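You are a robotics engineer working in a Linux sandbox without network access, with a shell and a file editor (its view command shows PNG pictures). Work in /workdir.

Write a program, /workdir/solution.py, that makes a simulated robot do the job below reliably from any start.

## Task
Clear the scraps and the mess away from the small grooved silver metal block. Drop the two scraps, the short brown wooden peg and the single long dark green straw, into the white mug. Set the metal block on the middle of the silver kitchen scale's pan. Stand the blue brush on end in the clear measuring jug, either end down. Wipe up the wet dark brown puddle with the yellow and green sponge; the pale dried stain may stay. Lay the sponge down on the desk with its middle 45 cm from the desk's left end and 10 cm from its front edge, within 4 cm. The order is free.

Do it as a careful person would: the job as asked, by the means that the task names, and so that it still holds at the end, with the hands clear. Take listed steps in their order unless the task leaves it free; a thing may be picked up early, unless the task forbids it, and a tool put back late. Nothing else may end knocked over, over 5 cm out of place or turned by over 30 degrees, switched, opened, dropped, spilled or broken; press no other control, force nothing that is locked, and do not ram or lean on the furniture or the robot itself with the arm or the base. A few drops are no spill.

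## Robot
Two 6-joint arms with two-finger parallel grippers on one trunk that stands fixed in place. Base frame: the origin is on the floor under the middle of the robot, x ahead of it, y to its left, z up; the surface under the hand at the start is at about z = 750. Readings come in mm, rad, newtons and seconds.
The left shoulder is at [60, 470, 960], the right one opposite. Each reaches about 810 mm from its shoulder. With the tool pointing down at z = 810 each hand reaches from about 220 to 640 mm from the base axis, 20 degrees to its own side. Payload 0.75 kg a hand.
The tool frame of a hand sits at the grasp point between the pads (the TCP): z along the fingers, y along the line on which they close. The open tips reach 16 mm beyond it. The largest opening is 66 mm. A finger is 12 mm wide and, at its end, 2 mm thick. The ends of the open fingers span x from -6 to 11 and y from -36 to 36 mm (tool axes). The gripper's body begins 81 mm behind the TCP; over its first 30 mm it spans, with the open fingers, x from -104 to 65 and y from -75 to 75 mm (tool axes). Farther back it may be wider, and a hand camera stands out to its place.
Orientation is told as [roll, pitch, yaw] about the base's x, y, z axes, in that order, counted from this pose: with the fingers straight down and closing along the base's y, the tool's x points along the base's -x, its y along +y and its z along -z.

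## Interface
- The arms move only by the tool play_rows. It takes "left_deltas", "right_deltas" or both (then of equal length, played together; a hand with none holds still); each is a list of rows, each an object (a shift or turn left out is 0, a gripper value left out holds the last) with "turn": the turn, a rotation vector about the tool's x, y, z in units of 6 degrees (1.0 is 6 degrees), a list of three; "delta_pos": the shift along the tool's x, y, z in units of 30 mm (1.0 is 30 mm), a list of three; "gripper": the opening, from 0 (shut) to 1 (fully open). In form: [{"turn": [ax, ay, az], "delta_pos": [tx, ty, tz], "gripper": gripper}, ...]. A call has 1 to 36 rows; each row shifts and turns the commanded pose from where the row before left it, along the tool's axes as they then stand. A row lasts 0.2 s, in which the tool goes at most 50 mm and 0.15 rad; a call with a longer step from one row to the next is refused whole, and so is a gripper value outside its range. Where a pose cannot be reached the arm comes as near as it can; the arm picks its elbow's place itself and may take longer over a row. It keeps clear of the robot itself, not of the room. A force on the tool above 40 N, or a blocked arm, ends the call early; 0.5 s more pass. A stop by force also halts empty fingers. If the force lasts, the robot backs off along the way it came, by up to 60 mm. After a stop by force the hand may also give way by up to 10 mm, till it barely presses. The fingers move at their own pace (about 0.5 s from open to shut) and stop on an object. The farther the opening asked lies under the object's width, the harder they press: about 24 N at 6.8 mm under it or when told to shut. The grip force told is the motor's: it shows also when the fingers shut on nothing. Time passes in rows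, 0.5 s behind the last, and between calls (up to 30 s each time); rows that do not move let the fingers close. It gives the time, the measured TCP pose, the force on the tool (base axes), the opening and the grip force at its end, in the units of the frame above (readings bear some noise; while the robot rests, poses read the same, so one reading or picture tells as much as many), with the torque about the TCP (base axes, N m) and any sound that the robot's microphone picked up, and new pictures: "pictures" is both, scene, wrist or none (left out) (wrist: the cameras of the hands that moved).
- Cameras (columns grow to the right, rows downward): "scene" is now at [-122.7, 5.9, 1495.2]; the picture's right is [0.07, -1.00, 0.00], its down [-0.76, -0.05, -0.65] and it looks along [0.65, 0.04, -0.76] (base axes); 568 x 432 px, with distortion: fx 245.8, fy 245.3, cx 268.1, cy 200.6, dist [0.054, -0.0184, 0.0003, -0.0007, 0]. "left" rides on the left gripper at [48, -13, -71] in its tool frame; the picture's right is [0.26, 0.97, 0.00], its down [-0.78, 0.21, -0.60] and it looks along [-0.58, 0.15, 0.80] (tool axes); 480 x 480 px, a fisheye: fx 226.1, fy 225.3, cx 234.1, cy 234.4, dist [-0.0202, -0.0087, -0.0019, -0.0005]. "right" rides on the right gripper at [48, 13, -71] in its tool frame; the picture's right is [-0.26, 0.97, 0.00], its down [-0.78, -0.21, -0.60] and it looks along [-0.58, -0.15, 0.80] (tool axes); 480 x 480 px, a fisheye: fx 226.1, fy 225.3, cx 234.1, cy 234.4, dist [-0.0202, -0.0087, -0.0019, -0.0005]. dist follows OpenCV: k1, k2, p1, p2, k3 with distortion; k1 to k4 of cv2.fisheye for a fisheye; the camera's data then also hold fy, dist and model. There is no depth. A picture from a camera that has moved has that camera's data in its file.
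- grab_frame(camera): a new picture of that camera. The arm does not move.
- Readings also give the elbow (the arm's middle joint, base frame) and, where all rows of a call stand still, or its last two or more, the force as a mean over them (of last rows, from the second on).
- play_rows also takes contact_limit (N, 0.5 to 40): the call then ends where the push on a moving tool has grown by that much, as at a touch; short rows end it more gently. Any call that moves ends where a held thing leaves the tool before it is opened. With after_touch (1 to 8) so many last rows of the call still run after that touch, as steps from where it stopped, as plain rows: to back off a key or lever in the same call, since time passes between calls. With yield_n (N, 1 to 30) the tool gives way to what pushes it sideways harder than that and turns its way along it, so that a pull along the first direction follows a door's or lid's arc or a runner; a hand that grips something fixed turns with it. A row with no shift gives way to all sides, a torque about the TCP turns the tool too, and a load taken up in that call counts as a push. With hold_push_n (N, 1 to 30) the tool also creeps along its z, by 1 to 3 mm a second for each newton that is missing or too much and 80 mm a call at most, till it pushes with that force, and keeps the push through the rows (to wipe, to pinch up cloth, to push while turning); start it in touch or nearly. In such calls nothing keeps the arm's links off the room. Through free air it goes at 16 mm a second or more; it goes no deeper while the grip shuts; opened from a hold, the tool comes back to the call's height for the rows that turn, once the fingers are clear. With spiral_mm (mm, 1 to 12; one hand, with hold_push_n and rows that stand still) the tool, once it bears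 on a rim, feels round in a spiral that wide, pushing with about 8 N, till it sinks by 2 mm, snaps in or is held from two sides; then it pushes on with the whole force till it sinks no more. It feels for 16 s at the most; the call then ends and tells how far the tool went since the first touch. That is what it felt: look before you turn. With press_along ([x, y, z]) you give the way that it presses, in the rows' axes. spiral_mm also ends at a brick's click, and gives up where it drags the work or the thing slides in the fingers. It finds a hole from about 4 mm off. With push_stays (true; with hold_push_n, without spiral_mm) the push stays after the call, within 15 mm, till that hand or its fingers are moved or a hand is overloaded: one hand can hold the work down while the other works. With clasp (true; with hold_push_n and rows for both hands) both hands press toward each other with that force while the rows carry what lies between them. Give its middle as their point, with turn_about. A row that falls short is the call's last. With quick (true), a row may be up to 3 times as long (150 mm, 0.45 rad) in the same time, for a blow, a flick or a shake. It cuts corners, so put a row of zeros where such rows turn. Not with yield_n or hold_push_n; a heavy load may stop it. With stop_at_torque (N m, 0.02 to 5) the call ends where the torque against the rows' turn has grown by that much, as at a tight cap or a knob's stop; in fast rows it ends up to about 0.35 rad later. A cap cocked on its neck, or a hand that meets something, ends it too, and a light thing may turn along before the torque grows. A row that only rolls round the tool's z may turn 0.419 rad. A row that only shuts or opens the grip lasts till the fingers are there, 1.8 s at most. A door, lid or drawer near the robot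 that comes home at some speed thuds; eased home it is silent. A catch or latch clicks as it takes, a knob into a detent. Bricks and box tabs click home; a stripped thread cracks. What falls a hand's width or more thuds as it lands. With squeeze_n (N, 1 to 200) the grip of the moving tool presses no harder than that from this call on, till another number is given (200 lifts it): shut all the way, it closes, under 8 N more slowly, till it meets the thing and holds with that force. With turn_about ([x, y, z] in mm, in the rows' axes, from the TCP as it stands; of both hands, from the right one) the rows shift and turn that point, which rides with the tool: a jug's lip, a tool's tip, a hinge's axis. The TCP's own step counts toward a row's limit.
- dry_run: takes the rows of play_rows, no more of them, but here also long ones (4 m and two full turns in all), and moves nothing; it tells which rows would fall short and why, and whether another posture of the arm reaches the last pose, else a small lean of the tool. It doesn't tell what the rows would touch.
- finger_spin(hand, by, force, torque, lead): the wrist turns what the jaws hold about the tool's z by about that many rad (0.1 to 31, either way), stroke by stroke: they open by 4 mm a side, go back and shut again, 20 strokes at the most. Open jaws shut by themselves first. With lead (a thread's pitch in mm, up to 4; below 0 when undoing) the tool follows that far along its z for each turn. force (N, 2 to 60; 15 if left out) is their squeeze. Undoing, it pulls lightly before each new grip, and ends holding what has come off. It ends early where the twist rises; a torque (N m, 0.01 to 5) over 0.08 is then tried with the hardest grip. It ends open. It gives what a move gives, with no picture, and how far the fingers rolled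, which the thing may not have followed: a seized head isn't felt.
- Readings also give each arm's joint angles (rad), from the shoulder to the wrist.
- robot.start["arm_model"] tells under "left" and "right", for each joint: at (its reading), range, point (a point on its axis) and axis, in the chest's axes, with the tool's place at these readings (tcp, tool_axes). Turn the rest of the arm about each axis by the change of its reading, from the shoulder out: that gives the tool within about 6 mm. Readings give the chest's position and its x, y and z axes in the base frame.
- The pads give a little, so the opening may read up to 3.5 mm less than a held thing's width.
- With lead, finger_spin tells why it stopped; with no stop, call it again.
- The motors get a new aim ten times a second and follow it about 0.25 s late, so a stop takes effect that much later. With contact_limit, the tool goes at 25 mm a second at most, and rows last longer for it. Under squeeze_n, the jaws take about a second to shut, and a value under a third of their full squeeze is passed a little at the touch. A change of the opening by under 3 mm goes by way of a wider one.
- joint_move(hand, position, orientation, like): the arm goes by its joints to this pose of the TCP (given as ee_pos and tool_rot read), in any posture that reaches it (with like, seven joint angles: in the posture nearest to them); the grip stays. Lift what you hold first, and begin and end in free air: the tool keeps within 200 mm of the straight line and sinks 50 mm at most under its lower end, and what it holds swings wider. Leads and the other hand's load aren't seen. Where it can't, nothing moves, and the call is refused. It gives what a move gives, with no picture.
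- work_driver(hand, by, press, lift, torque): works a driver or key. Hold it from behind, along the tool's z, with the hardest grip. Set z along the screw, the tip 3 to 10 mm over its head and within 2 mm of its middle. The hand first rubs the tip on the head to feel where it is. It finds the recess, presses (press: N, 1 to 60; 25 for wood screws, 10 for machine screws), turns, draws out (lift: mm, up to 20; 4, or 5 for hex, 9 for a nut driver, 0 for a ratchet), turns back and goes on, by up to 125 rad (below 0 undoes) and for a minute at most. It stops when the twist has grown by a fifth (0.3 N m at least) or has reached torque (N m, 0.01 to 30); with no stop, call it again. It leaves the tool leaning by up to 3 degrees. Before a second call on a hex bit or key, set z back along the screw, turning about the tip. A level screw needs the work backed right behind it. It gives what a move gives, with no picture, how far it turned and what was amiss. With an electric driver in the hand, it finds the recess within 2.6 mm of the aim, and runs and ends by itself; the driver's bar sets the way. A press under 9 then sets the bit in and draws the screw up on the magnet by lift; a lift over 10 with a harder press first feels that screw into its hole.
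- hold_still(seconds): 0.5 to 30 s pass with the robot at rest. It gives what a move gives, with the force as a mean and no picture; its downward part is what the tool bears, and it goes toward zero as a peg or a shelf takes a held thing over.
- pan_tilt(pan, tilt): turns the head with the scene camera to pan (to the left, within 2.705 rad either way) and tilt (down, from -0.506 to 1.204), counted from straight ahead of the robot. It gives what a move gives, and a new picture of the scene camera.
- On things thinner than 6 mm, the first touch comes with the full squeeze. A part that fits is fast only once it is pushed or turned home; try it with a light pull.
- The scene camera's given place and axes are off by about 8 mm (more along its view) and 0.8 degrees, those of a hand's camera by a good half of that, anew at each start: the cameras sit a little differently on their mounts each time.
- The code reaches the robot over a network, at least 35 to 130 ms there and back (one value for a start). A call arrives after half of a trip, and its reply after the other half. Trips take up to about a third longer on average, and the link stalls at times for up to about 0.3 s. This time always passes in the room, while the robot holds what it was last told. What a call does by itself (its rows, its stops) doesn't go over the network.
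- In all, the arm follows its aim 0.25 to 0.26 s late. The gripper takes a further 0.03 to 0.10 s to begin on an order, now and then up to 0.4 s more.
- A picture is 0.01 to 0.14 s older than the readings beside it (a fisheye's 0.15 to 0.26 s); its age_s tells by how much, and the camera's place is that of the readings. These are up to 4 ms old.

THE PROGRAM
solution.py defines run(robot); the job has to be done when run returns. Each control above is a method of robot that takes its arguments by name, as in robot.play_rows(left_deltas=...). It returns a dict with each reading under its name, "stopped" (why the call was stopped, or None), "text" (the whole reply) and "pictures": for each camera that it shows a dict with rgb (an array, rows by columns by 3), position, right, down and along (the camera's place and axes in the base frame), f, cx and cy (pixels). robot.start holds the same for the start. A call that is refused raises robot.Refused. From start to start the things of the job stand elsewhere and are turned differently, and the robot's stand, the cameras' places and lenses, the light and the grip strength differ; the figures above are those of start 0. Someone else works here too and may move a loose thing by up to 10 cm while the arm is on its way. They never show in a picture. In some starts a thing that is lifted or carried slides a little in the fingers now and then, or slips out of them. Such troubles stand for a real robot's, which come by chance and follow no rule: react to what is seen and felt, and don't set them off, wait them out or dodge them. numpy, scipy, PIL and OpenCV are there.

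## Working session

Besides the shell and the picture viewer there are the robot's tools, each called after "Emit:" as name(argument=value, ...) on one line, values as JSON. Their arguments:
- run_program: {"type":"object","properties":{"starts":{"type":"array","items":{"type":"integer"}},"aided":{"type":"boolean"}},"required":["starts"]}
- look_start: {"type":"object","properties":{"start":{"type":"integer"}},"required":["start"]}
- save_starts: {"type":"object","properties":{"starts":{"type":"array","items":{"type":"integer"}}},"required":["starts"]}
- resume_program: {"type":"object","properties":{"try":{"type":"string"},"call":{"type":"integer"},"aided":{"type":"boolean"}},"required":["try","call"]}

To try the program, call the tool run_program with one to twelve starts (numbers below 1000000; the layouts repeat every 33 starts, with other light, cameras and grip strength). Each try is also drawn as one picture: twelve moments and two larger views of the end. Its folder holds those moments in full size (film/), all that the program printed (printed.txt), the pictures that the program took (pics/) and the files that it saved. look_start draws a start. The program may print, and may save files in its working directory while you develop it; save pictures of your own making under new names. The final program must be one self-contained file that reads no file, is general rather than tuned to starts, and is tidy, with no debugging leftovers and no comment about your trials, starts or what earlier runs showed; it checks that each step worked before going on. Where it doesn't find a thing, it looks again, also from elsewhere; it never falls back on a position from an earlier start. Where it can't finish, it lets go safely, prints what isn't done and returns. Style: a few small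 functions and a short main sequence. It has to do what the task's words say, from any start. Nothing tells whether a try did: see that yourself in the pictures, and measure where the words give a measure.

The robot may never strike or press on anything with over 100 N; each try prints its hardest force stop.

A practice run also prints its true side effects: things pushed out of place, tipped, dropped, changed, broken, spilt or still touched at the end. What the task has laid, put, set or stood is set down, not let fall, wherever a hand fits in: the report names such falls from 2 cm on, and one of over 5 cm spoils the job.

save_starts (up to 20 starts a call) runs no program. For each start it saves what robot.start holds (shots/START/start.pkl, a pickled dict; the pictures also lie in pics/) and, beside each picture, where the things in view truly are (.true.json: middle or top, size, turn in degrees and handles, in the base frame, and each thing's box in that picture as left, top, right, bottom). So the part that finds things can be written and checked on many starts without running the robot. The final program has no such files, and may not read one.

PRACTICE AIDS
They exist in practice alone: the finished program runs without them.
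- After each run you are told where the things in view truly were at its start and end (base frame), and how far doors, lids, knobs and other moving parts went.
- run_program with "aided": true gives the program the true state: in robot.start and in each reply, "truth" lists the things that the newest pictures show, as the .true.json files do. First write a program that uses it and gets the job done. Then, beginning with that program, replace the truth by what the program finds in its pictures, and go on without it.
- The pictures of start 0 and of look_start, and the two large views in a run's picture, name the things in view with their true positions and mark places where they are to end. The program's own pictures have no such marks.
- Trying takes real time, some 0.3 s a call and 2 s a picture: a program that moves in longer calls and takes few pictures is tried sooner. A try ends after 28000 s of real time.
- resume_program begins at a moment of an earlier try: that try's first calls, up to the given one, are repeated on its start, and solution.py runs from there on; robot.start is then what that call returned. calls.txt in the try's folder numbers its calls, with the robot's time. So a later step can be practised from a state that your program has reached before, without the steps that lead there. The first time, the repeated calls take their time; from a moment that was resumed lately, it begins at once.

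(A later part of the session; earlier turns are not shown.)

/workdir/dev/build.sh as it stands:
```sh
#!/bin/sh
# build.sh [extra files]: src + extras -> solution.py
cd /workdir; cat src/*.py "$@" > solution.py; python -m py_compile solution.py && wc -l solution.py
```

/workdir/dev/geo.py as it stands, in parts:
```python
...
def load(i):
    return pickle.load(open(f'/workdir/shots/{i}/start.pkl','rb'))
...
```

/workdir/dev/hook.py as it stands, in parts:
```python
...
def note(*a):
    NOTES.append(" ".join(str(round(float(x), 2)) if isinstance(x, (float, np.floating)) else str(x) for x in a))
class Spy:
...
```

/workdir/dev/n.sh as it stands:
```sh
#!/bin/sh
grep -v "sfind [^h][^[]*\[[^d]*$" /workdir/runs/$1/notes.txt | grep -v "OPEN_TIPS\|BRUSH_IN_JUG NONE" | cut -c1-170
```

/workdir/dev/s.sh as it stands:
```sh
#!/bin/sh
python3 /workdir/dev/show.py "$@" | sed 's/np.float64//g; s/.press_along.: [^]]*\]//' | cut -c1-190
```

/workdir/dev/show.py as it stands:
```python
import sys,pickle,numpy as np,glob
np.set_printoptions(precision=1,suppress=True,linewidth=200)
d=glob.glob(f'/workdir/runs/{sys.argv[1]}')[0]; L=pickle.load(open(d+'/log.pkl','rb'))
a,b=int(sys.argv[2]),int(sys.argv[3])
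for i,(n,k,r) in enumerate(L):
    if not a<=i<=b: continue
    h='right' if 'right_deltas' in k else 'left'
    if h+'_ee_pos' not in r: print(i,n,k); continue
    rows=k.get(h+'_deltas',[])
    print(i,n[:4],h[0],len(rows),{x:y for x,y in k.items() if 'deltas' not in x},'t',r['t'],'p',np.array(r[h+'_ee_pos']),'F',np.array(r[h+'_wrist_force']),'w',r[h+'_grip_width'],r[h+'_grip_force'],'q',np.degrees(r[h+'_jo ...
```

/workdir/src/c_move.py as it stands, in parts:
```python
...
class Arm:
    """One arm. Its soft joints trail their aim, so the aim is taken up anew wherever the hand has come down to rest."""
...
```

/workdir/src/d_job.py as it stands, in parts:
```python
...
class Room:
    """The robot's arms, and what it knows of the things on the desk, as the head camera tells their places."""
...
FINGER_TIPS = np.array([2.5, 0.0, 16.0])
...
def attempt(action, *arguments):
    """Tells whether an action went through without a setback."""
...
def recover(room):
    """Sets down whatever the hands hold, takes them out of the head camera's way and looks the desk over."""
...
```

Emit:
run_program(starts=[102,121,114,108,109,107], aided=true)

```text
start 102: the program ran to its end; ended at 1007 s after 442 calls; force stops 2, the hardest at 40 N; side effects: sponge was laid on the spill, not wiped over it; picture: runs/028_start102/film.png
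truly, at the start (base frame, mm): dowel middle [414.0, -25.0, 754.0], turned -90.0 degrees; mug middle [484.0, 216.0, 797.0], turned -85.0 degrees; long drinking straw middle [369.0, 168.0, 753.0], turned 20.0 degrees; aluminium offcut middle [425.0, 39.0, 760.0], turned -160.0 degrees; kitchen scale pan top [448.0, -160.0, 768.0], turned -90.0 degrees; dish brush middle [290.0, 10.0, 770.0], turned -90.0 degrees; measuring jug middle [603.0, 72.0, 822.0], turned -177.0 degrees; sponge middle [437.0, 352.0, 766.0]; desk front strip top [390.0, -500.0, 750.0], turned -90.0 degrees; kitchen scale tare button middle [344.0, -215.0, 769.0], slid to -0.0 (shut 0.0, open 2.0); kitchen scale middle [430.0, -160.0, 759.0], turned -90.0 degrees; dial middle [590.0, 200.0, 798.0], turned to 0.0 degrees (shut 0.0, open 355.0)
truly, at the end (base frame, mm): mug middle [484.0, 216.0, 797.0], turned -85.0 degrees; long drinking straw middle [474.0, 233.0, 809.0], turned 79.0 degrees; aluminium offcut middle [453.0, -151.0, 778.0], turned -141.0 degrees; kitchen scale pan top [448.0, -160.0, 768.0], turned -90.0 degrees; dish brush middle [529.0, -56.0, 763.0], turned 168.0 degrees; measuring jug middle [604.0, 72.0, 822.0], turned -177.0 degrees; sponge middle [418.0, 388.0, 783.0]; desk front strip top [390.0, -500.0, 750.0], turned -90.0 degrees; kitchen scale tare button middle [344.0, -215.0, 769.0], slid to -0.0 (shut 0.0, open 2.0); control key middle [555.0, -418.0, 770.0], slid to -0.0 (shut 0.0, open 3.0); function key middle [564.0, -442.0, 770.0], slid to -0.0 (shut 0.0, open 3.0); alt key middle [572.0, -465.0, 770.0], slid to -0.0 (shut 0.0, open 3.0); shift key middle [575.0, -418.0, 771.0], slid to -0.0 (shut 0.0, open 3.0)
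truly, parts that move: kitchen scale tare button slides from 0 (shut) to 2 (open) mm: -0 at the start, -0 to -0 on the way, -0 at the end; dial turns from 0 (shut) to 355 (open) degrees: 0 at the start, 0 to 0 on the way, 0 at the end; control key slides from 0 (shut) to 3 (open) mm: -0 at the start, -0 to -0 on the way, -0 at the end; function key slides from 0 (shut) to 3 (open) mm: -0 at the start, -0 to -0 on the way, -0 at the end; alt key slides from 0 (shut) to 3 (open) mm: -0 at the start, -0 to -0 on the way, -0 at the end; shift key slides from 0 (shut) to 3 (open) mm: -0 at the start, -0 to -0 on the way, -0 at the end; top desk pedestal drawer slides from 0 (shut) to 455 (open) mm: 0 at the start, 0 to 0 on the way, 0 at the end; caps lock key slides from 0 (shut) to 3 (open) mm: -0 at the start, -0 to -0 on the way, -0 at the end
#59 the left arm was stopped in row 2 (left hand): the force on the tool passed its limit at 40 N (the readings are from after the stop); the commanded pose is now the measured one
#154 the left hand's camera does not show the thing where it was
#166 the left hand's camera does not show the thing where it was
#178 the left hand's camera does not show the thing where it was
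#190 the left hand's camera does not show the thing where it was
#202 the left hand's camera does not show the thing where it was
#214 the left hand's camera does not show the thing where it was
#226 the left hand's camera does not show the thing where it was
#238 the left hand's camera does not show the thing where it was
#260 the left arm was stopped in row 7 (left hand): the held thing left the tool; the commanded pose is now the measured one
#300 the brush does not get over the jug
#330 the left arm was stopped in row 8 (left hand): the held thing left the tool; the commanded pose is now the measured one
#354 the left arm was stopped in row 25 (left hand): the force on the tool passed its limit at 40 N (the readings are from after the stop); the commanded pose is now the measured one
#357 the left arm does not get to its aim
#360 the left arm does not get to its aim
#363 the left arm does not get to its aim
#367 the left arm does not get to its aim
#370 the left arm does not get to its aim
#373 the left arm does not get to its aim
#380 the left hand's camera does not show the thing where it was
#387 the left hand's camera does not show the thing where it was
#398 the left hand's camera does not show the thing where it was
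#410 the left hand's camera does not show the thing where it was
#425 the left hand's camera does not show the thing where it was
#437 the left hand's camera does not show the thing where it was
#440 the left arm does not reach that far
#441 the left arm does not reach that far
#442 Not done: the straw is not in the mug; the puddle is not wiped up; the sponge is not in its place; the brush does not stand in the jug

start 121: the program ran to its end; ended at 532 s after 286 calls; force stops 0; side effects: none; picture: runs/028_start121/film.png
truly, at the start (base frame, mm): dowel middle [364.0, 75.0, 754.0], turned -90.0 degrees; mug middle [446.0, 315.0, 797.0], turned -101.0 degrees; long drinking straw middle [319.0, 268.0, 753.0], turned 20.0 degrees; aluminium offcut middle [368.0, 159.0, 760.0], turned -31.0 degrees; kitchen scale pan top [398.0, -60.0, 768.0], turned -90.0 degrees; dish brush middle [240.0, 110.0, 770.0], turned -90.0 degrees; measuring jug middle [528.0, 150.0, 822.0], turned -3.0 degrees; sponge middle [454.0, 433.0, 766.0]; desk front strip top [340.0, -400.0, 750.0], turned -90.0 degrees
truly, at the end (base frame, mm): mug middle [446.0, 315.0, 797.0], turned -101.0 degrees; long drinking straw middle [457.0, 320.0, 813.0], turned 68.0 degrees; aluminium offcut middle [400.0, -49.0, 778.0], turned -26.0 degrees; kitchen scale pan top [398.0, -60.0, 768.0], turned -90.0 degrees; dish brush middle [500.0, 119.0, 872.0], turned 63.0 degrees; measuring jug middle [528.0, 150.0, 822.0], turned -3.0 degrees; sponge middle [316.0, 96.0, 766.0]; desk front strip top [340.0, -400.0, 750.0], turned -90.0 degrees; alt key middle [522.0, -365.0, 770.0], slid to -0.0 (shut 0.0, open 3.0); function key middle [514.0, -342.0, 770.0], slid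 to -0.0 (shut 0.0, open 3.0); control key middle [505.0, -318.0, 770.0], slid to -0.0 (shut 0.0, open 3.0); computer mouse middle [510.0, -595.0, 769.0], turned -174.0 degrees; space key middle [548.0, -438.0, 770.0], slid to -0.0 (shut 0.0, open 3.0); letter z key middle [536.0, -347.0, 771.0], slid to -0.0 (shut 0.0, open 3.0); letter x key middle [542.0, -365.0, 771.0], slid to -0.0 (shut 0.0, open 3.0); shift key middle [525.0, -318.0, 771.0], slid to -0.0 (shut 0.0, open 3.0)
truly, parts that move: alt key slides from 0 (shut) to 3 (open) mm: -0 at the start, -0 to -0 on the way, -0 at the end; function key slides from 0 (shut) to 3 (open) mm: -0 at the start, -0 to -0 on the way, -0 at the end; control key slides from 0 (shut) to 3 (open) mm: -0 at the start, -0 to -0 on the way, -0 at the end; space key slides from 0 (shut) to 3 (open) mm: -0 at the start, -0 to -0 on the way, -0 at the end; letter z key slides from 0 (shut) to 3 (open) mm: -0 at the start, -0 to -0 on the way, -0 at the end; letter x key slides from 0 (shut) to 3 (open) mm: -0 at the start, -0 to -0 on the way, -0 at the end; dial turns from 0 (shut) to 355 (open) degrees: 0 at the start, 0 to 0 on the way, 0 at the end; kitchen scale tare button slides from 0 (shut) to 2 (open) mm: -0 at the start, -0 to -0 on the way, -0 at the end
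#286 All done.

start 114: the program ran to its end; ended at 965 s after 412 calls; force stops 0; side effects: sponge was laid on the spill, not wiped over it; picture: runs/028_start114/film.png
truly, at the start (base frame, mm): dowel middle [414.0, 25.0, 754.0], turned -90.0 degrees; mug middle [476.0, 307.0, 797.0], turned 171.0 degrees; long drinking straw middle [369.0, 218.0, 753.0], turned 20.0 degrees; aluminium offcut middle [432.0, 85.0, 760.0], turned -174.0 degrees; kitchen scale pan top [448.0, -110.0, 768.0], turned -90.0 degrees; dish brush middle [290.0, 60.0, 770.0], turned -90.0 degrees; measuring jug middle [574.0, 89.0, 822.0], turned -77.0 degrees; sponge middle [393.0, 423.0, 766.0]; desk front strip top [390.0, -450.0, 750.0], turned -90.0 degrees; kitchen scale tare button middle [344.0, -165.0, 769.0], slid to -0.0 (shut 0.0, open 2.0); kitchen scale middle [430.0, -110.0, 759.0], turned -90.0 degrees; dial middle [590.0, 250.0, 798.0], turned to 0.0 degrees (shut 0.0, open 355.0); kitchen timer middle [590.0, 250.0, 767.0], turned -90.0 degrees
truly, at the end (base frame, mm): mug middle [476.0, 307.0, 797.0], turned 171.0 degrees; long drinking straw middle [495.0, 310.0, 809.0], turned 10.0 degrees; aluminium offcut middle [457.0, -103.0, 778.0], turned -45.0 degrees; kitchen scale pan top [448.0, -110.0, 768.0], turned -90.0 degrees; dish brush middle [562.0, 143.0, 859.0], turned -65.0 degrees; measuring jug middle [573.0, 93.0, 822.0], turned -69.0 degrees; sponge middle [414.0, 397.0, 783.0]; desk front strip top [390.0, -450.0, 750.0], turned -90.0 degrees; kitchen scale tare button middle [344.0, -165.0, 769.0], slid to -0.0 (shut 0.0, open 2.0); control key middle [555.0, -368.0, 770.0], slid to -0.0 (shut 0.0, open 3.0); function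 key middle [564.0, -392.0, 770.0], slid to -0.0 (shut 0.0, open 3.0); alt key middle [572.0, -415.0, 770.0], slid to -0.0 (shut 0.0, open 3.0)
truly, parts that move: kitchen scale tare button slides from 0 (shut) to 2 (open) mm: -0 at the start, -0 to -0 on the way, -0 at the end; dial turns from 0 (shut) to 355 (open) degrees: 0 at the start, 0 to 0 on the way, 0 at the end; control key slides from 0 (shut) to 3 (open) mm: -0 at the start, -0 to -0 on the way, -0 at the end; function key slides from 0 (shut) to 3 (open) mm: -0 at the start, -0 to -0 on the way, -0 at the end; alt key slides from 0 (shut) to 3 (open) mm: -0 at the start, -0 to -0 on the way, -0 at the end; top desk pedestal drawer slides from 0 (shut) to 455 (open) mm: 0 at the start, 0 to 0 on the way, 0 at the end; caps lock key slides from 0 (shut) to 3 (open) mm: -0 at the start, -0 to -0 on the way, -0 at the end; tab key slides from 0 (shut) to 3 (open) mm: -0 at the start, -0 to -0 on the way, -0 at the end
#172 the left hand's camera does not show the thing where it was
#180 the left hand's camera does not show the thing where it was
#187 the left hand's camera does not show the thing where it was
#225 the fingers missed the sponge
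#237 the left hand's camera does not show the thing where it was
#249 the left hand's camera does not show the thing where it was
#261 the left hand's camera does not show the thing where it was
#273 the left hand's camera does not show the thing where it was
#284 the left hand's camera does not show the thing where it was
#296 the left hand's camera does not show the thing where it was
#308 the left hand's camera does not show the thing where it was
#352 the left hand's camera does not show the thing where it was
#360 the left hand's camera does not show the thing where it was
#370 the left hand's camera does not show the thing where it was
#382 the left hand's camera does not show the thing where it was
#394 the left hand's camera does not show the thing where it was
#409 the left hand's camera does not show the thing where it was
#412 Not done: the straw is not in the mug; the puddle is not wiped up; the sponge is not in its place

start 108: the program ran to its end; ended at 766 s after 359 calls; force stops 0; side effects: sponge was laid on the spill, not wiped over it; picture: runs/028_start108/film.png
truly, at the start (base frame, mm): dowel middle [364.0, 25.0, 754.0], turned -90.0 degrees; mug middle [428.0, 266.0, 797.0], turned 1.0 degrees; long drinking straw middle [319.0, 218.0, 753.0], turned 20.0 degrees; aluminium offcut middle [428.0, 27.0, 760.0], turned 71.0 degrees; kitchen scale pan top [398.0, -110.0, 768.0], turned -90.0 degrees; dish brush middle [240.0, 60.0, 770.0], turned -90.0 degrees; measuring jug middle [560.0, 104.0, 822.0], turned 175.0 degrees; sponge middle [300.0, 458.0, 766.0]; desk front strip top [340.0, -450.0, 750.0], turned -90.0 degrees; kitchen scale tare button middle [294.0, -165.0, 769.0], slid to -0.0 (shut 0.0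, open 2.0); kitchen scale middle [380.0, -110.0, 759.0], turned -90.0 degrees; dial middle [540.0, 250.0, 798.0], turned to 0.0 degrees (shut 0.0, open 355.0); kitchen timer middle [540.0, 250.0, 767.0], turned -90.0 degrees
truly, at the end (base frame, mm): mug middle [428.0, 266.0, 797.0], turned 1.0 degrees; long drinking straw middle [389.0, 255.0, 817.0], turned -87.0 degrees; aluminium offcut middle [407.0, -99.0, 778.0], turned 48.0 degrees; kitchen scale pan top [398.0, -110.0, 768.0], turned -90.0 degrees; dish brush middle [567.0, 134.0, 862.0], turned -89.0 degrees; measuring jug middle [560.0, 104.0, 822.0], turned 175.0 degrees; sponge middle [318.0, 439.0, 783.0]; desk front strip top [340.0, -450.0, 750.0], turned -90.0 degrees; control key middle [505.0, -368.0, 770.0], slid to -0.0 (shut 0.0, open 3.0); function key middle [514.0, -392.0, 770.0], slid to -0.0 (shut 0.0, open 3.0); alt key middle [522.0, -415.0, 770.0], slid to -0.0 (shut 0.0, open 3.0); shift key middle [525.0, -368.0, 771.0], slid to -0.0 (shut 0.0, open 3.0); letter z key middle [536.0, -397.0, 771.0], slid to -0.0 (shut 0.0, open 3.0); letter x key middle [542.0, -415.0, 771.0], slid to -0.0 (shut 0.0, open 3.0); kitchen scale tare button middle [294.0, -165.0, 769.0], slid to -0.0 (shut 0.0, open 2.0); letter c key middle [548.0, -433.0, 771.0], slid to -0.0 (shut 0.0, open 3.0)
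truly, parts that move: kitchen scale tare button slides from 0 (shut) to 2 (open) mm: -0 at the start, -0 to -0 on the way, -0 at the end; dial turns from 0 (shut) to 355 (open) degrees: 0 at the start, 0 to 0 on the way, 0 at the end; control key slides from 0 (shut) to 3 (open) mm: -0 at the start, -0 to -0 on the way, -0 at the end; function key slides from 0 (shut) to 3 (open) mm: -0 at the start, -0 to -0 on the way, -0 at the end; alt key slides from 0 (shut) to 3 (open) mm: -0 at the start, -0 to -0 on the way, -0 at the end; shift key slides from 0 (shut) to 3 (open) mm: -0 at the start, -0 to -0 on the way, -0 at the end; letter z key slides from 0 (shut) to 3 (open) mm: -0 at the start, -0 to -0 on the way, -0 at the end; letter x key slides from 0 (shut) to 3 (open) mm: -0 at the start, -0 to -0 on the way, -0 at the end
#82 the fingers missed the straw
#153 the fingers missed the sponge
#166 the left hand's camera does not show the thing where it was
#178 the left hand's camera does not show the thing where it was
#190 the left hand's camera does not show the thing where it was
#202 the left hand's camera does not show the thing where it was
#214 the left hand's camera does not show the thing where it was
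#229 the left hand's camera does not show the thing where it was
#241 the left hand's camera does not show the thing where it was
#321 the left hand's camera does not show the thing where it was
#333 the left hand's camera does not show the thing where it was
#345 the left hand's camera does not show the thing where it was
#357 the left hand's camera does not show the thing where it was
#359 Not done: the puddle is not wiped up; the sponge is not in its place

start 109: the program ran to its end; ended at 1078 s after 447 calls; force stops 0; side effects: sponge was laid on the spill, not wiped over it; picture: runs/028_start109/film.png
truly, at the start (base frame, mm): dowel middle [414.0, 25.0, 754.0], turned -90.0 degrees; mug middle [471.0, 235.0, 797.0], turned 13.0 degrees; long drinking straw middle [369.0, 218.0, 753.0], turned 20.0 degrees; aluminium offcut middle [405.0, 95.0, 760.0], turned -45.0 degrees; kitchen scale pan top [448.0, -110.0, 768.0], turned -90.0 degrees; dish brush middle [290.0, 60.0, 770.0], turned -90.0 degrees; measuring jug middle [553.0, 68.0, 822.0], turned 6.0 degrees; sponge middle [417.0, 425.0, 766.0]; desk front strip top [390.0, -450.0, 750.0], turned -90.0 degrees; kitchen scale tare button middle [344.0, -165.0, 769.0], slid to -0.0 (shut 0.0, open 2.0); kitchen scale middle [430.0, -110.0, 759.0], turned -90.0 degrees; dial middle [590.0, 250.0, 798.0], turned to 0.0 degrees (shut 0.0, open 355.0); kitchen timer middle [590.0, 250.0, 767.0], turned -90.0 degrees
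truly, at the end (base frame, mm): mug middle [471.0, 235.0, 797.0], turned 13.0 degrees; long drinking straw middle [464.0, 240.0, 812.0], turned 111.0 degrees; aluminium offcut middle [352.0, 26.0, 760.0], turned 177.0 degrees; kitchen scale pan top [448.0, -110.0, 768.0], turned -90.0 degrees; dish brush middle [531.0, 34.0, 871.0], turned 149.0 degrees; measuring jug middle [525.0, 66.0, 822.0], turned 25.0 degrees; sponge middle [436.0, 409.0, 783.0]; desk front strip top [390.0, -450.0, 750.0], turned -90.0 degrees; kitchen scale tare button middle [344.0, -165.0, 769.0], slid to -0.0 (shut 0.0, open 2.0); control key middle [555.0, -368.0, 770.0], slid to -0.0 (shut 0.0, open 3.0); function key middle [564.0, -392.0, 770.0], slid to -0.0 (shut 0.0, open 3.0); alt key middle [572.0, -415.0, 770.0], slid to -0.0 (shut 0.0, open 3.0)
truly, parts that move: kitchen scale tare button slides from 0 (shut) to 2 (open) mm: -0 at the start, -0 to -0 on the way, -0 at the end; dial turns from 0 (shut) to 355 (open) degrees: 0 at the start, 0 to 0 on the way, 0 at the end; control key slides from 0 (shut) to 3 (open) mm: -0 at the start, -0 to -0 on the way, -0 at the end; function key slides from 0 (shut) to 3 (open) mm: -0 at the start, -0 to -0 on the way, -0 at the end; alt key slides from 0 (shut) to 3 (open) mm: -0 at the start, -0 to -0 on the way, -0 at the end; top desk pedestal drawer slides from 0 (shut) to 455 (open) mm: 0 at the start, 0 to 0 on the way, 0 at the end; caps lock key slides from 0 (shut) to 3 (open) mm: -0 at the start, -0 to -0 on the way, -0 at the end; shift key slides from 0 (shut) to 3 (open) mm: -0 at the start, -0 to -0 on the way, -0 at the end
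#50 the fingers do not get down beside the block
#67 the fingers do not get down beside the block
#87 the fingers do not get down beside the block
#107 the fingers do not get down beside the block
#174 the left hand's camera does not show the thing where it was
#182 the left hand's camera does not show the thing where it was
#189 the left hand's camera does not show the thing where it was
#227 the fingers missed the sponge
#240 the left hand's camera does not show the thing where it was
#251 the left hand's camera does not show the thing where it was
#264 the left hand's camera does not show the thing where it was
#276 the left hand's camera does not show the thing where it was
#288 the left hand's camera does not show the thing where it was
#300 the left hand's camera does not show the thing where it was
#312 the left hand's camera does not show the thing where it was
#364 the fingers do not get down beside the block
#378 the fingers do not get down beside the block
#386 the left hand's camera does not show the thing where it was
#394 the left hand's camera does not show the thing where it was
#406 the left hand's camera does not show the thing where it was
#421 the left hand's camera does not show the thing where it was
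#432 the left hand's camera does not show the thing where it was
#445 the left hand's camera does not show the thing where it was
#447 Not done: the block is not on the middle of the scale's pan; the straw is not in the mug; the puddle is not wiped up; the sponge is not in its place

start 107: the program ran to its end; ended at 1270 s after 612 calls; force stops 2, the hardest at 40 N; side effects: none; picture: runs/028_start107/film.png
truly, at the start (base frame, mm): dowel middle [364.0, 25.0, 754.0], turned -90.0 degrees; mug middle [425.0, 244.0, 797.0], turned -177.0 degrees; long drinking straw middle [319.0, 218.0, 753.0], turned 20.0 degrees; aluminium offcut middle [363.0, 77.0, 760.0], turned -146.0 degrees; kitchen scale pan top [398.0, -110.0, 768.0], turned -90.0 degrees; dish brush middle [240.0, 60.0, 770.0], turned -90.0 degrees; measuring jug middle [493.0, 91.0, 822.0], turned -106.0 degrees; sponge middle [488.0, 364.0, 766.0]; desk front strip top [340.0, -450.0, 750.0], turned -90.0 degrees; kitchen scale tare button middle [294.0, -165.0, 769.0], slid to -0.0 (shut 0.0, open 2.0); kitchen scale middle [380.0, -110.0, 759.0], turned -90.0 degrees; dial middle [540.0, 250.0, 798.0], turned to 0.0 degrees (shut 0.0, open 355.0); kitchen timer middle [540.0, 250.0, 767.0], turned -90.0 degrees
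truly, at the end (base frame, mm): dowel middle [436.0, -19.0, 754.0], turned -83.0 degrees; mug middle [425.0, 244.0, 797.0], turned -177.0 degrees; long drinking straw middle [449.0, 228.0, 815.0], turned 162.0 degrees; aluminium offcut middle [403.0, -109.0, 778.0], turned -59.0 degrees; kitchen scale pan top [398.0, -111.0, 768.0], turned -90.0 degrees; dish brush middle [513.0, 144.0, 858.0], turned -104.0 degrees; measuring jug middle [504.0, 94.0, 822.0], turned -98.0 degrees; sponge middle [298.0, 73.0, 766.0]; desk front strip top [340.0, -450.0, 750.0], turned -90.0 degrees; control key middle [505.0, -368.0, 770.0], slid to -0.0 (shut 0.0, open 3.0); function key middle [514.0, -393.0, 770.0], slid to -0.0 (shut 0.0, open 3.0); alt key middle [522.0, -415.0, 770.0], slid to -0.0 (shut 0.0, open 3.0); shift key middle [525.0, -368.0, 771.0], slid to -0.0 (shut 0.0, open 3.0); letter z key middle [536.0, -397.0, 771.0], slid to -0.0 (shut 0.0, open 3.0); letter x key middle [542.0, -415.0, 771.0], slid to -0.0 (shut 0.0, open 3.0); kitchen scale tare button middle [294.0, -165.0, 769.0], slid to -0.0 (shut 0.0, open 2.0)
truly, parts that move: kitchen scale tare button slides from 0 (shut) to 2 (open) mm: -0 at the start, -0 to -0 on the way, -0 at the end; dial turns from 0 (shut) to 355 (open) degrees: 0 at the start, 0 to 0 on the way, 0 at the end; control key slides from 0 (shut) to 3 (open) mm: -0 at the start, -0 to -0 on the way, -0 at the end; function key slides from 0 (shut) to 3 (open) mm: -0 at the start, -0 to -0 on the way, -0 at the end; alt key slides from 0 (shut) to 3 (open) mm: -0 at the start, -0 to -0 on the way, -0 at the end; shift key slides from 0 (shut) to 3 (open) mm: -0 at the start, -0 to -0 on the way, -0 at the end; letter z key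 slides from 0 (shut) to 3 (open) mm: -0 at the start, -0 to -0 on the way, -0 at the end; letter x key slides from 0 (shut) to 3 (open) mm: -0 at the start, -0 to -0 on the way, -0 at the end
#25 the left arm was stopped in row 2 (left hand): the force on the tool passed its limit at 40 N (the readings are from after the stop); the commanded pose is now the measured one
#78 the fingers do not get down beside the block
#93 the fingers do not get down beside the block
#108 the fingers do not get down beside the block
#121 the left hand's camera does not show the thing where it was
#135 the peg is nowhere to be seen
#147 the peg is nowhere to be seen
#159 the peg is nowhere to be seen
#307 the fingers missed the sponge
#352 the left arm was stopped in row 6 (left hand): the force on the tool passed its limit at 40 N (the readings are from after the stop); the commanded pose is now the measured one
#490 the fingers do not get down beside the sponge
#511 the left arm was stopped in row 9 (left hand): the held thing left the tool; the commanded pose is now the measured one
#599 the peg is nowhere to be seen
#611 the peg is nowhere to be seen
#612 Not done: the peg is not in the mug
```

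```bash
cd /workdir; dev/n.sh 028_start108 | sed -n 1,75p; dev/s.sh 028_start108 124 154
```

```text
   #3 wet 197 [259. 252.] [304. 300.]
#3 SURVEY t 6.9 ['block', 'brush', 'peg', 'sponge', 'straw'] wet 197
   plan left 15.09 [415.9  29.7 764.2 152.8 -20.    0. ] room 9.38 [  0. 170. -20.   0.]
   plan right 7.57 [420.1  22.5 765.6  52.8  25.    0. ] room 7.7 [ 0. 70. 25.  0.]
   plan right 7.57 [420.1  22.5 765.6  52.8  25.    0. ] room 7.7 [ 0. 70. 25.  0.]
   plan left 15.09 [415.9  29.7 764.2 152.8 -20.    0. ] room 9.38 [  0. 170. -20.   0.]
   plan right 7.57 [420.1  22.5 765.6  52.8  25.    0. ] room 7.7 [ 0. 70. 25.  0.]
   #7 wfind block  [427.9  30.7 745.1] -18.83 1.3 d [5.1 4.6]
   #10 wfind block  [427.3  28.6 746.5] -19.17 1.15 d [-0.6 -2.2]
#15 touch right [423.7  25.7 770. ] load low 754.52
#27 PICKED block right w 38.2 33.1 offset [4.2 1.6]
   plan right 41.79 [ 389.  -110.5  786.6   47.5   25.     0. ] room 65.07 
#33 touch right [ 394.9 -106.6  792.8] load low 773.79
   #37 sfind BLOCK_ON_PAN  [396.  -93.6 768. ] -24.5 0.57 d [ 4.2 13.9]
   #37 wet 195 [256. 252.] [304. 300.]
#37 SURVEY t 67.1 ['block', 'brush', 'peg', 'sponge', 'straw'] wet 197 block off [ 4.2 13.9  0. ]
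   plan left 37.42 [362.   26.6 766.    0.7   0.    0. ] room 19.54 [0. 0. 0. 0.]
   plan right 27.69 [359.2  26.5 766.2   0.7  10.    0. ] room 19.86 [ 0.  0. 10.  0.]
   plan left 37.42 [362.   26.6 766.    0.7   0.    0. ] room 19.54 [0. 0. 0. 0.]
   #42 wfind peg  [360.7  27.7 750. ] 3.33 0.53 d [1.2 1.1]
   #45 wfind peg  [358.9  29.1 750. ] 1.33 0.55 d [-1.8  1.4]
#50 touch left [360.1  29.8 765. ] load low 748.98
#52 PICKED peg left w 7.8 32.7 offset [-1.7  3.4]
   #57 wfind MUG_FROM_ABOVE  [408.4 265.9 753.4] 0.0 0.73 d [2.5 1.6]
   #60 wfind MUG_FROM_CLOSE  [408.6 267.  749.9] 0.0 0.75 d [0.2 1.1]
   #67 sfind BLOCK_ON_PAN  [396.3 -93.6 768. ] -23.67 0.58 d [ 4.9 14.2]
   #67 wet 200 [259. 252.] [304. 300.]
#67 SURVEY t 116.4 ['block', 'brush', 'sponge', 'straw'] wet 200 block off [ 4.9 14.2  0. ]
   plan left 21.21 [334.  171.1 764.2 -70.8 -20.    0. ] room 11.11 [ 40.   0. -20.   0.]
   plan right -inf [311.4 236.1 763.4 -70.8 -25.    0. ] room -11.79 [-30.   0. -25.   0.]
   plan left 21.21 [334.  171.1 764.2 -70.8 -20.    0. ] room 11.11 [ 40.   0. -20.   0.]
   #71 wfind straw  [318.9 220.7 750. ] -69.87 0.86 d [2.4 1. ]
   #74 wfind straw  [319.5 219.9 750. ] -69.73 0.85 d [ 0.6 -0.8]
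#79 touch left [338.3 173.4 765.5] load low 751.38
PRINT #82 the fingers missed the straw
   #85 sfind BLOCK_ON_PAN  [396.4 -93.6 768. ] -23.67 0.57 d [ 4.6 13.9]
   #85 wet 272 [262. 258.] [322. 306.]
#85 SURVEY t 153.9 ['block', 'brush', 'peg', 'sponge', 'straw'] wet 272 block off [ 4.6 13.9  0. ]
   plan left 14.2 [316.4 314.8 763.4 107.3 -25.    0. ] room 10.9 [-30. 180. -25.   0.]
   plan right -inf [321.8 297.5 763.4 -72.7 -25.    0. ] room -32.7 [-30.   0. -25.   0.]
   plan left 14.2 [316.4 314.8 763.4 107.3 -25.    0. ] room 10.9 [-30. 180. -25.   0.]
   #89 wfind straw  [328.5 279.2 750. ] -72.47 0.79 d [ 2.2 -1.7]
   #92 wfind straw  [327.9 277.7 750. ] -72.47 0.83 d [-0.6 -1.5]
#97 touch left [315.1 314.6 765.3] load low 751.93
#99 PICKED straw left w 4.4 32.9 offset [-0.6 -0.9]
   #104 wfind MUG_FROM_ABOVE  [408.  266.9 752. ] 0.0 0.69 d [1.6 3.8]
   #107 wfind MUG_FROM_CLOSE  [408.2 267.  749.2] 0.0 0.63 d [0.3 0.1]
   plan left 49.5 [408.9 263.4 894.6 -80.   57.    0. ] room 32.53 
   #115 sfind BLOCK_ON_PAN  [396.  -93.6 768. ] -24.5 0.57 d [ 4.6 14.2]
   #115 wet 261 [262. 258.] [322. 306.]
#115 SURVEY t 213.6 ['block', 'brush', 'sponge'] wet 272 block off [ 4.6 14.2  0. ]
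   plan left 47.57 [321.2 435.7 765.7  42.   -5.    0. ] room 46.61 [  0.   0.  -5. -28.]
   plan right -inf [324.1 438.3 764.2  42.  -20.    0. ] room 55.73 [  0.   0. -20. -28.]
   plan left 47.57 [321.2 435.7 765.7  42.   -5.    0. ] room 46.61 [  0.   0.  -5. -28.]
   plan right -inf [324.1 438.3 764.2  42.  -20.    0. ] room 55.73 [  0.   0. -20. -28.]
   plan left 47.57 [321.2 435.7 765.7  42.   -5.    0. ] room 46.61 [  0.   0.  -5. -28.]
   #120 wfind sponge  [297.5 456.6 752.6] 44.4 0.77 d [-1.6  2.2]
   #123 wfind sponge  [298.9 456.5 749.8] 44.4 0.77 d [ 1.4 -0.1]
#134 touch left [287.1 477.3 780.9] load low 767.08
#149 touch left [318.6 439.  766. ] load low 750.27
PRINT #153 the fingers missed the sponge
   #156 sfind BLOCK_ON_PAN  [396.4 -93.6 768. ] -23.17 0.57 d [ 4.7 14.2]
   #156 wet 265 [262. 258.] [322. 306.]
#156 SURVEY t 283.3 ['block', 'brush'] wet 272 block off [ 4.7 14.2  0. ]
   #161 wfind sponge  [340.6 414.6 750. ] 44.2 0.19
   plan left 28.81 [365.1 400.7 764.2  44.2 -20.    0. ] room 15.76 [  0.   0. -20. -28.]
   plan right -inf [365.1 400.7 764.2  44.2 -20.    0. ] room 15.76 [  0.   0. -20. -28.]
   plan left 28.81 [365.1 400.7 764.2  44.2 -20.    0. ] room 15.76 [  0.   0. -20. -28.]
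   plan right -inf [365.1 400.7 764.2  44.2 -20.    0. ] room 15.76 [  0.   0. -20. -28.]
   plan left 28.81 [365.1 400.7 764.2  44.2 -20.    0. ] room 15.76 [  0.   0. -20. -28.]
   #166 wfind sponge  [332.4 389.6 744.2] -47.8 0.24 d [ -7.1 -26.3]
PRINT #166 the left hand's camera does not show the thing where it was
   #168 sfind BLOCK_ON_PAN  [396.8 -93.6 768. ] -25.5 0.59 d [ 5.8 14.4]
   #168 wet 271 [262. 258.] [322. 306.]
#168 SURVEY t 316.8 ['block', 'brush'] wet 272 block off [ 5.8 14.4  0. ]
124 play l 3 {'squeeze_n': 200} t 232.2 p [302.6 458.4 814.7] F [ 0.4 -1.2  5.8] w 65.5 0.0 q [ -0.   3. 141.   6.  39.  39.] 
125 play l 5 {} t 233.8 p [278.4 477.4 833.6] F [10.3  4.1 -8.4] w 65.5 0.0 q [-28.  -6. 154.  48.  39. -25.] 
126 play l 2 {} t 234.8 p [285.  477.  814.3] F [-4.  -1.1  5.4] w 65.5 0.0 q [-27.   0. 154.  56.  35. -34.] 
127 play l 10 {'hold_push_n': 2, } t 237.3 p [286.3 476.9 809.1] F [-4.   0.   6.8] w 65.5 0.1 q [-27.   2. 154.  58.  34. -36.] 
128 play l 10 {'hold_push_n': 2, } t 239.9 p [286.9 477.1 804.8] F [-2.6  0.4  6. ] w 65.5 0.0 q [-27.   3. 154.  60.  34. -38.] 
129 play l 10 {'hold_push_n': 2, } t 242.5 p [287.3 477.2 800.5] F [-2.4  0.7  5.9] w 65.5 0.0 q [-27.   5. 154.  62.  33. -41.] 
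130 play l 10 {'hold_push_n': 2, } t 245.0 p [287.5 477.6 795.5] F [0.3 1.1 7.2] w 65.5 0.0 q [-27.   6. 154.  64.  32. -43.] 
131 play l 10 {'hold_push_n': 2, } t 247.6 p [287.4 477.2 791. ] F [0.1 1.4 6. ] w 65.5 0.0 q [-27.   7. 154.  66.  32. -45.] 
132 play l 10 {'hold_push_n': 2, } t 250.2 p [287.3 477.2 787. ] F [-0.7  1.4  5.5] w 65.5 0.0 q [-27.   8. 154.  68.  31. -48.] 
133 play l 10 {'hold_push_n': 2, } t 252.7 p [287.  477.  781.8] F [-2.5  0.3  6. ] w 65.5 0.0 q [-27.  10. 154.  70.  31. -50.] 
134 play l 10 {'hold_push_n': 2, } t 255.3 p [287.1 477.3 780.9] F [-1.5  0.3  7.9] w 65.0 0.1 q [-27.  10. 154.  71.  31. -51.] 
135 play l 2 {} t 256.4 p [283.7 476.  789.2] F [  5.5   4.  -11.5] w 65.5 0.0 q [-27.   8. 154.  65.  32. -43.] 
136 play l 1 {} t 257.1 p [283.4 475.8 792.2] F [ 5.   1.8 -9.4] w 65.5 0.1 q [-27.   7. 154.  63.  32. -42.] 
137 play l 1 {} t 257.9 p [287.3 473.1 793.1] F [-4.2 -0.6 -5.6] w 65.5 0.1 q [-25.   7. 154.  63.  32. -40.] 
138 play l 1 {} t 258.7 p [292.9 468.9 794.6] F [-4.9  0.   0. ] w 65.5 0.0 q [-24.   7. 153.  64.  32. -39.] 
139 play l 1 {} t 259.4 p [299.6 463.4 794.8] F [-9.3 -2.   6.8] w 65.5 0.0 q [-22.   7. 153.  66.  31. -39.] 
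140 play l 1 {} t 260.2 p [302.8 458.1 791.5] F [-8.3 -2.2  6.6] w 65.5 0.1 q [-20.   8. 153.  69.  30. -40.] 
141 play l 1 {} t 260.9 p [303.5 455.4 788.1] F [-5.  -0.4 -0.3] w 65.5 0.1 q [-16.   8. 151.  62.  28. -30.] 
142 play l 1 {} t 261.7 p [305.6 453.8 786.7] F [-4.2  1.3 -4.9] w 65.5 0.2 q [-13.   8. 149.  51.  27. -16.] 
143 play l 1 {} t 262.7 p [310.8 451.  787.2] F [-4.8  1.  -1.9] w 65.5 0.1 q [ -8.   8. 147.  40.  26.  -1.] 
144 play l 1 {} t 263.5 p [316.5 448.7 787.9] F [-9.6  0.2  3.3] w 65.5 0.0 q [ -5.   8. 145.  30.  26.  12.] 
145 play l 1 {} t 264.2 p [318.  445.4 783. ] F [-9.2  0.   5.1] w 65.5 0.2 q [ -2.  10. 143.  22.  27.  23.] 
146 play l 1 {} t 265.0 p [319.3 442.1 780.8] F [-9.6  1.3  4.7] w 65.5 0.3 q [  1.  11. 140.  14.  29.  34.] 
147 play l 1 {} t 265.9 p [318.8 439.  777. ] F [-9.3  2.6  4. ] w 65.5 0.1 q [  4.  13. 138.   8.  32.  42.] 
148 play l 10 {'hold_push_n': 4, } t 268.5 p [318.5 439.  766. ] F [-6.4  1.5 11.4] w 65.8 1.3 q [  4.  15. 138.   7.  30.  42.] 
149 play l 10 {'hold_push_n': 4, } t 271.1 p [318.6 439.  766. ] F [-7.4  1.2  8.7] w 66.0 1.2 q [  4.  15. 138.   7.  30.  42.] 
150 play l 2 {} t 272.0 p [315.  438.6 774.1] F [  1.7   1.1 -11. ] w 65.5 0.0 q [  4.  14. 138.   7.  33.  43.] 
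151 play l 1 {} t 272.8 p [314.6 438.6 777.8] F [  2.   0. -11.] w 65.5 0.0 q [  4.  13. 138.   7.  34.  43.] 
152 play l 3 {'squeeze_n': 10} t 276.8 p [316.3 439.1 779.9] F [ 2.6  0.2 -0.9] w 22.6 7.3 q [  4.  13. 138.   7.  34.  43.] 
153 play l 3 {'squeeze_n': 200} t 278.1 p [316.4 439.2 780. ] F [ 2.7 -0.9 -8. ] w 66.0 0.1 q [  4.  12. 138.   6.  34.  43.] 
154 play l 5 {} t 279.7 p [314.7 438.7 868.2] F [ 0.1  1.8 -9.9] w 66.0 0.0 q [  4.  -3. 134.   5.  54.  46.] 
```

```bash
cd /workdir; cat > dev/x6.py <<'E'
import builtins
def sponge_state(robot, arm, tag):
    r = robot.grab_frame(camera=arm.side)
    t = [t for t in r.get("truth", []) if "sponge" in t["name"]]
    tips = arm.position + (FINGER_TIPS + np.array([[0, 33, 0], [0, -33, 0]])) @ arm.axes.T
    note(f"#{Spy.n} TRUTH", tag, "tips", tips[0], tips[1], "w", arm.opening, arm.squeeze, *([t[0]["centre"], t[0].get("corners"), t[0].get("top_z")] if t else []))
def _run(robot):
    room = Room(robot); recover(room); arm = room.left
    old = Arm.ease
    def ease(a, pose):
        old(a, pose)
        if a.position[2] < 800: sponge_state(robot, a, "ease")
    Arm.ease = ease
    attempt(pick, room, arm, "sponge"); sponge_state(robot, arm, "end")
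E
dev/build.sh dev/hook.py dev/x6.py; python - <<'E'
import pickle
L=pickle.load(open('/workdir/runs/028_start108/log.pkl','rb'))
print([t for t in L[123][2]['truth'] if 'sponge' in t['name']])
E
```

```text
1249 solution.py
[{'name': 'sponge', 'centre': [300.0, 458.0, 766.0], 'corners': [[353.0, 468.0, 779.0], [311.0, 511.0, 779.0], [247.0, 448.0, 753.0], [289.0, 405.0, 767.0]], 'top_z': 782.0}]
```

Emit:
run_program(starts=[108,109], aided=true)

```text
start 108: the program ran to its end; ended at 67 s after 52 calls; force stops 0; side effects: sponge is still touched; sponge was laid on the spill, not wiped over it; picture: runs/029_start108/film.png
truly, at the start (base frame, mm): dowel middle [364.0, 25.0, 754.0], turned -90.0 degrees; mug middle [428.0, 266.0, 797.0], turned 1.0 degrees; long drinking straw middle [319.0, 218.0, 753.0], turned 20.0 degrees; aluminium offcut middle [428.0, 27.0, 760.0], turned 71.0 degrees; kitchen scale pan top [398.0, -110.0, 768.0], turned -90.0 degrees; dish brush middle [240.0, 60.0, 770.0], turned -90.0 degrees; measuring jug middle [560.0, 104.0, 822.0], turned 175.0 degrees; sponge middle [300.0, 458.0, 766.0]; desk front strip top [340.0, -450.0, 750.0], turned -90.0 degrees; kitchen scale tare button middle [294.0, -165.0, 769.0], slid to -0.0 (shut 0.0, open 2.0); kitchen scale middle [380.0, -110.0, 759.0], turned -90.0 degrees; dial middle [540.0, 250.0, 798.0], turned to 0.0 degrees (shut 0.0, open 355.0); kitchen timer middle [540.0, 250.0, 767.0], turned -90.0 degrees
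truly, at the end (base frame, mm): dowel middle [364.0, 25.0, 754.0], turned -90.0 degrees; mug middle [428.0, 266.0, 797.0], turned 1.0 degrees; long drinking straw middle [319.0, 218.0, 753.0], turned 20.0 degrees; aluminium offcut middle [428.0, 27.0, 760.0], turned 71.0 degrees; kitchen scale pan top [398.0, -110.0, 768.0], turned -90.0 degrees; dish brush middle [240.0, 60.0, 770.0], turned -90.0 degrees; measuring jug middle [560.0, 104.0, 822.0], turned 175.0 degrees; sponge middle [319.0, 435.0, 767.0]; desk front strip top [340.0, -450.0, 750.0], turned -90.0 degrees; kitchen timer middle [540.0, 250.0, 767.0], turned -90.0 degrees; dial middle [540.0, 250.0, 798.0], turned to 0.0 degrees (shut 0.0, open 355.0); teaspoon middle [680.0, 380.0, 757.0], turned -20.0 degrees; control key middle [505.0, -368.0, 770.0], slid to -0.0 (shut 0.0, open 3.0); function key middle [514.0, -392.0, 770.0], slid to -0.0 (shut 0.0, open 3.0); alt key middle [522.0, -415.0, 770.0], slid to -0.0 (shut 0.0, open 3.0); shift key middle [525.0, -368.0, 771.0], slid to -0.0 (shut 0.0, open 3.0)
truly, parts that move: kitchen scale tare button slides from 0 (shut) to 2 (open) mm: -0 at the start, -0 to -0 on the way, -0 at the end; dial turns from 0 (shut) to 355 (open) degrees: 0 at the start, 0 to 0 on the way, 0 at the end; control key slides from 0 (shut) to 3 (open) mm: -0 at the start, -0 to -0 on the way, -0 at the end; function key slides from 0 (shut) to 3 (open) mm: -0 at the start, -0 to -0 on the way, -0 at the end; alt key slides from 0 (shut) to 3 (open) mm: -0 at the start, -0 to -0 on the way, -0 at the end; shift key slides from 0 (shut) to 3 (open) mm: -0 at the start, -0 to -0 on the way, -0 at the end; letter z key slides from 0 (shut) to 3 (open) mm: -0 at the start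, -0 to -0 on the way, -0 at the end; letter x key slides from 0 (shut) to 3 (open) mm: -0 at the start, -0 to -0 on the way, -0 at the end

start 109: the program ran to its end; ended at 69 s after 54 calls; force stops 0; side effects: sponge was laid on the spill, not wiped over it; picture: runs/029_start109/film.png
truly, at the start (base frame, mm): dowel middle [414.0, 25.0, 754.0], turned -90.0 degrees; mug middle [471.0, 235.0, 797.0], turned 13.0 degrees; long drinking straw middle [369.0, 218.0, 753.0], turned 20.0 degrees; aluminium offcut middle [405.0, 95.0, 760.0], turned -45.0 degrees; kitchen scale pan top [448.0, -110.0, 768.0], turned -90.0 degrees; dish brush middle [290.0, 60.0, 770.0], turned -90.0 degrees; measuring jug middle [553.0, 68.0, 822.0], turned 6.0 degrees; sponge middle [417.0, 425.0, 766.0]; desk front strip top [390.0, -450.0, 750.0], turned -90.0 degrees; kitchen scale tare button middle [344.0, -165.0, 769.0], slid to -0.0 (shut 0.0, open 2.0); kitchen scale middle [430.0, -110.0, 759.0], turned -90.0 degrees; dial middle [590.0, 250.0, 798.0], turned to 0.0 degrees (shut 0.0, open 355.0); kitchen timer middle [590.0, 250.0, 767.0], turned -90.0 degrees
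truly, at the end (base frame, mm): dowel middle [414.0, 25.0, 754.0], turned -90.0 degrees; mug middle [471.0, 235.0, 797.0], turned 13.0 degrees; long drinking straw middle [369.0, 218.0, 753.0], turned 20.0 degrees; aluminium offcut middle [405.0, 95.0, 760.0], turned -45.0 degrees; kitchen scale pan top [448.0, -110.0, 768.0], turned -90.0 degrees; dish brush middle [290.0, 60.0, 770.0], turned -90.0 degrees; measuring jug middle [553.0, 68.0, 822.0], turned 6.0 degrees; sponge middle [436.0, 407.0, 783.0]; desk front strip top [390.0, -450.0, 750.0], turned -90.0 degrees; kitchen timer middle [590.0, 250.0, 767.0], turned -90.0 degrees; dial middle [590.0, 250.0, 798.0], turned to 0.0 degrees (shut 0.0, open 355.0); teaspoon middle [730.0, 380.0, 757.0], turned -20.0 degrees; straw pot middle [750.0, 250.0, 780.0], turned -90.0 degrees; top desk pedestal drawer middle [533.0, 180.0, 503.0], slid to 0.0 (shut 0.0, open 455.0); kitchen scale tare button middle [344.0, -165.0, 769.0], slid to -0.0 (shut 0.0, open 2.0); control key middle [555.0, -368.0, 770.0], slid to -0.0 (shut 0.0, open 3.0)
truly, parts that move: kitchen scale tare button slides from 0 (shut) to 2 (open) mm: -0 at the start, -0 to -0 on the way, -0 at the end; dial turns from 0 (shut) to 355 (open) degrees: 0 at the start, 0 to 0 on the way, 0 at the end; control key slides from 0 (shut) to 3 (open) mm: -0 at the start, -0 to -0 on the way, -0 at the end; function key slides from 0 (shut) to 3 (open) mm: -0 at the start, -0 to -0 on the way, -0 at the end; alt key slides from 0 (shut) to 3 (open) mm: -0 at the start, -0 to -0 on the way, -0 at the end; top desk pedestal drawer slides from 0 (shut) to 455 (open) mm: 0 at the start, 0 to 0 on the way, 0 at the end
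#53 the fingers missed the sponge
```

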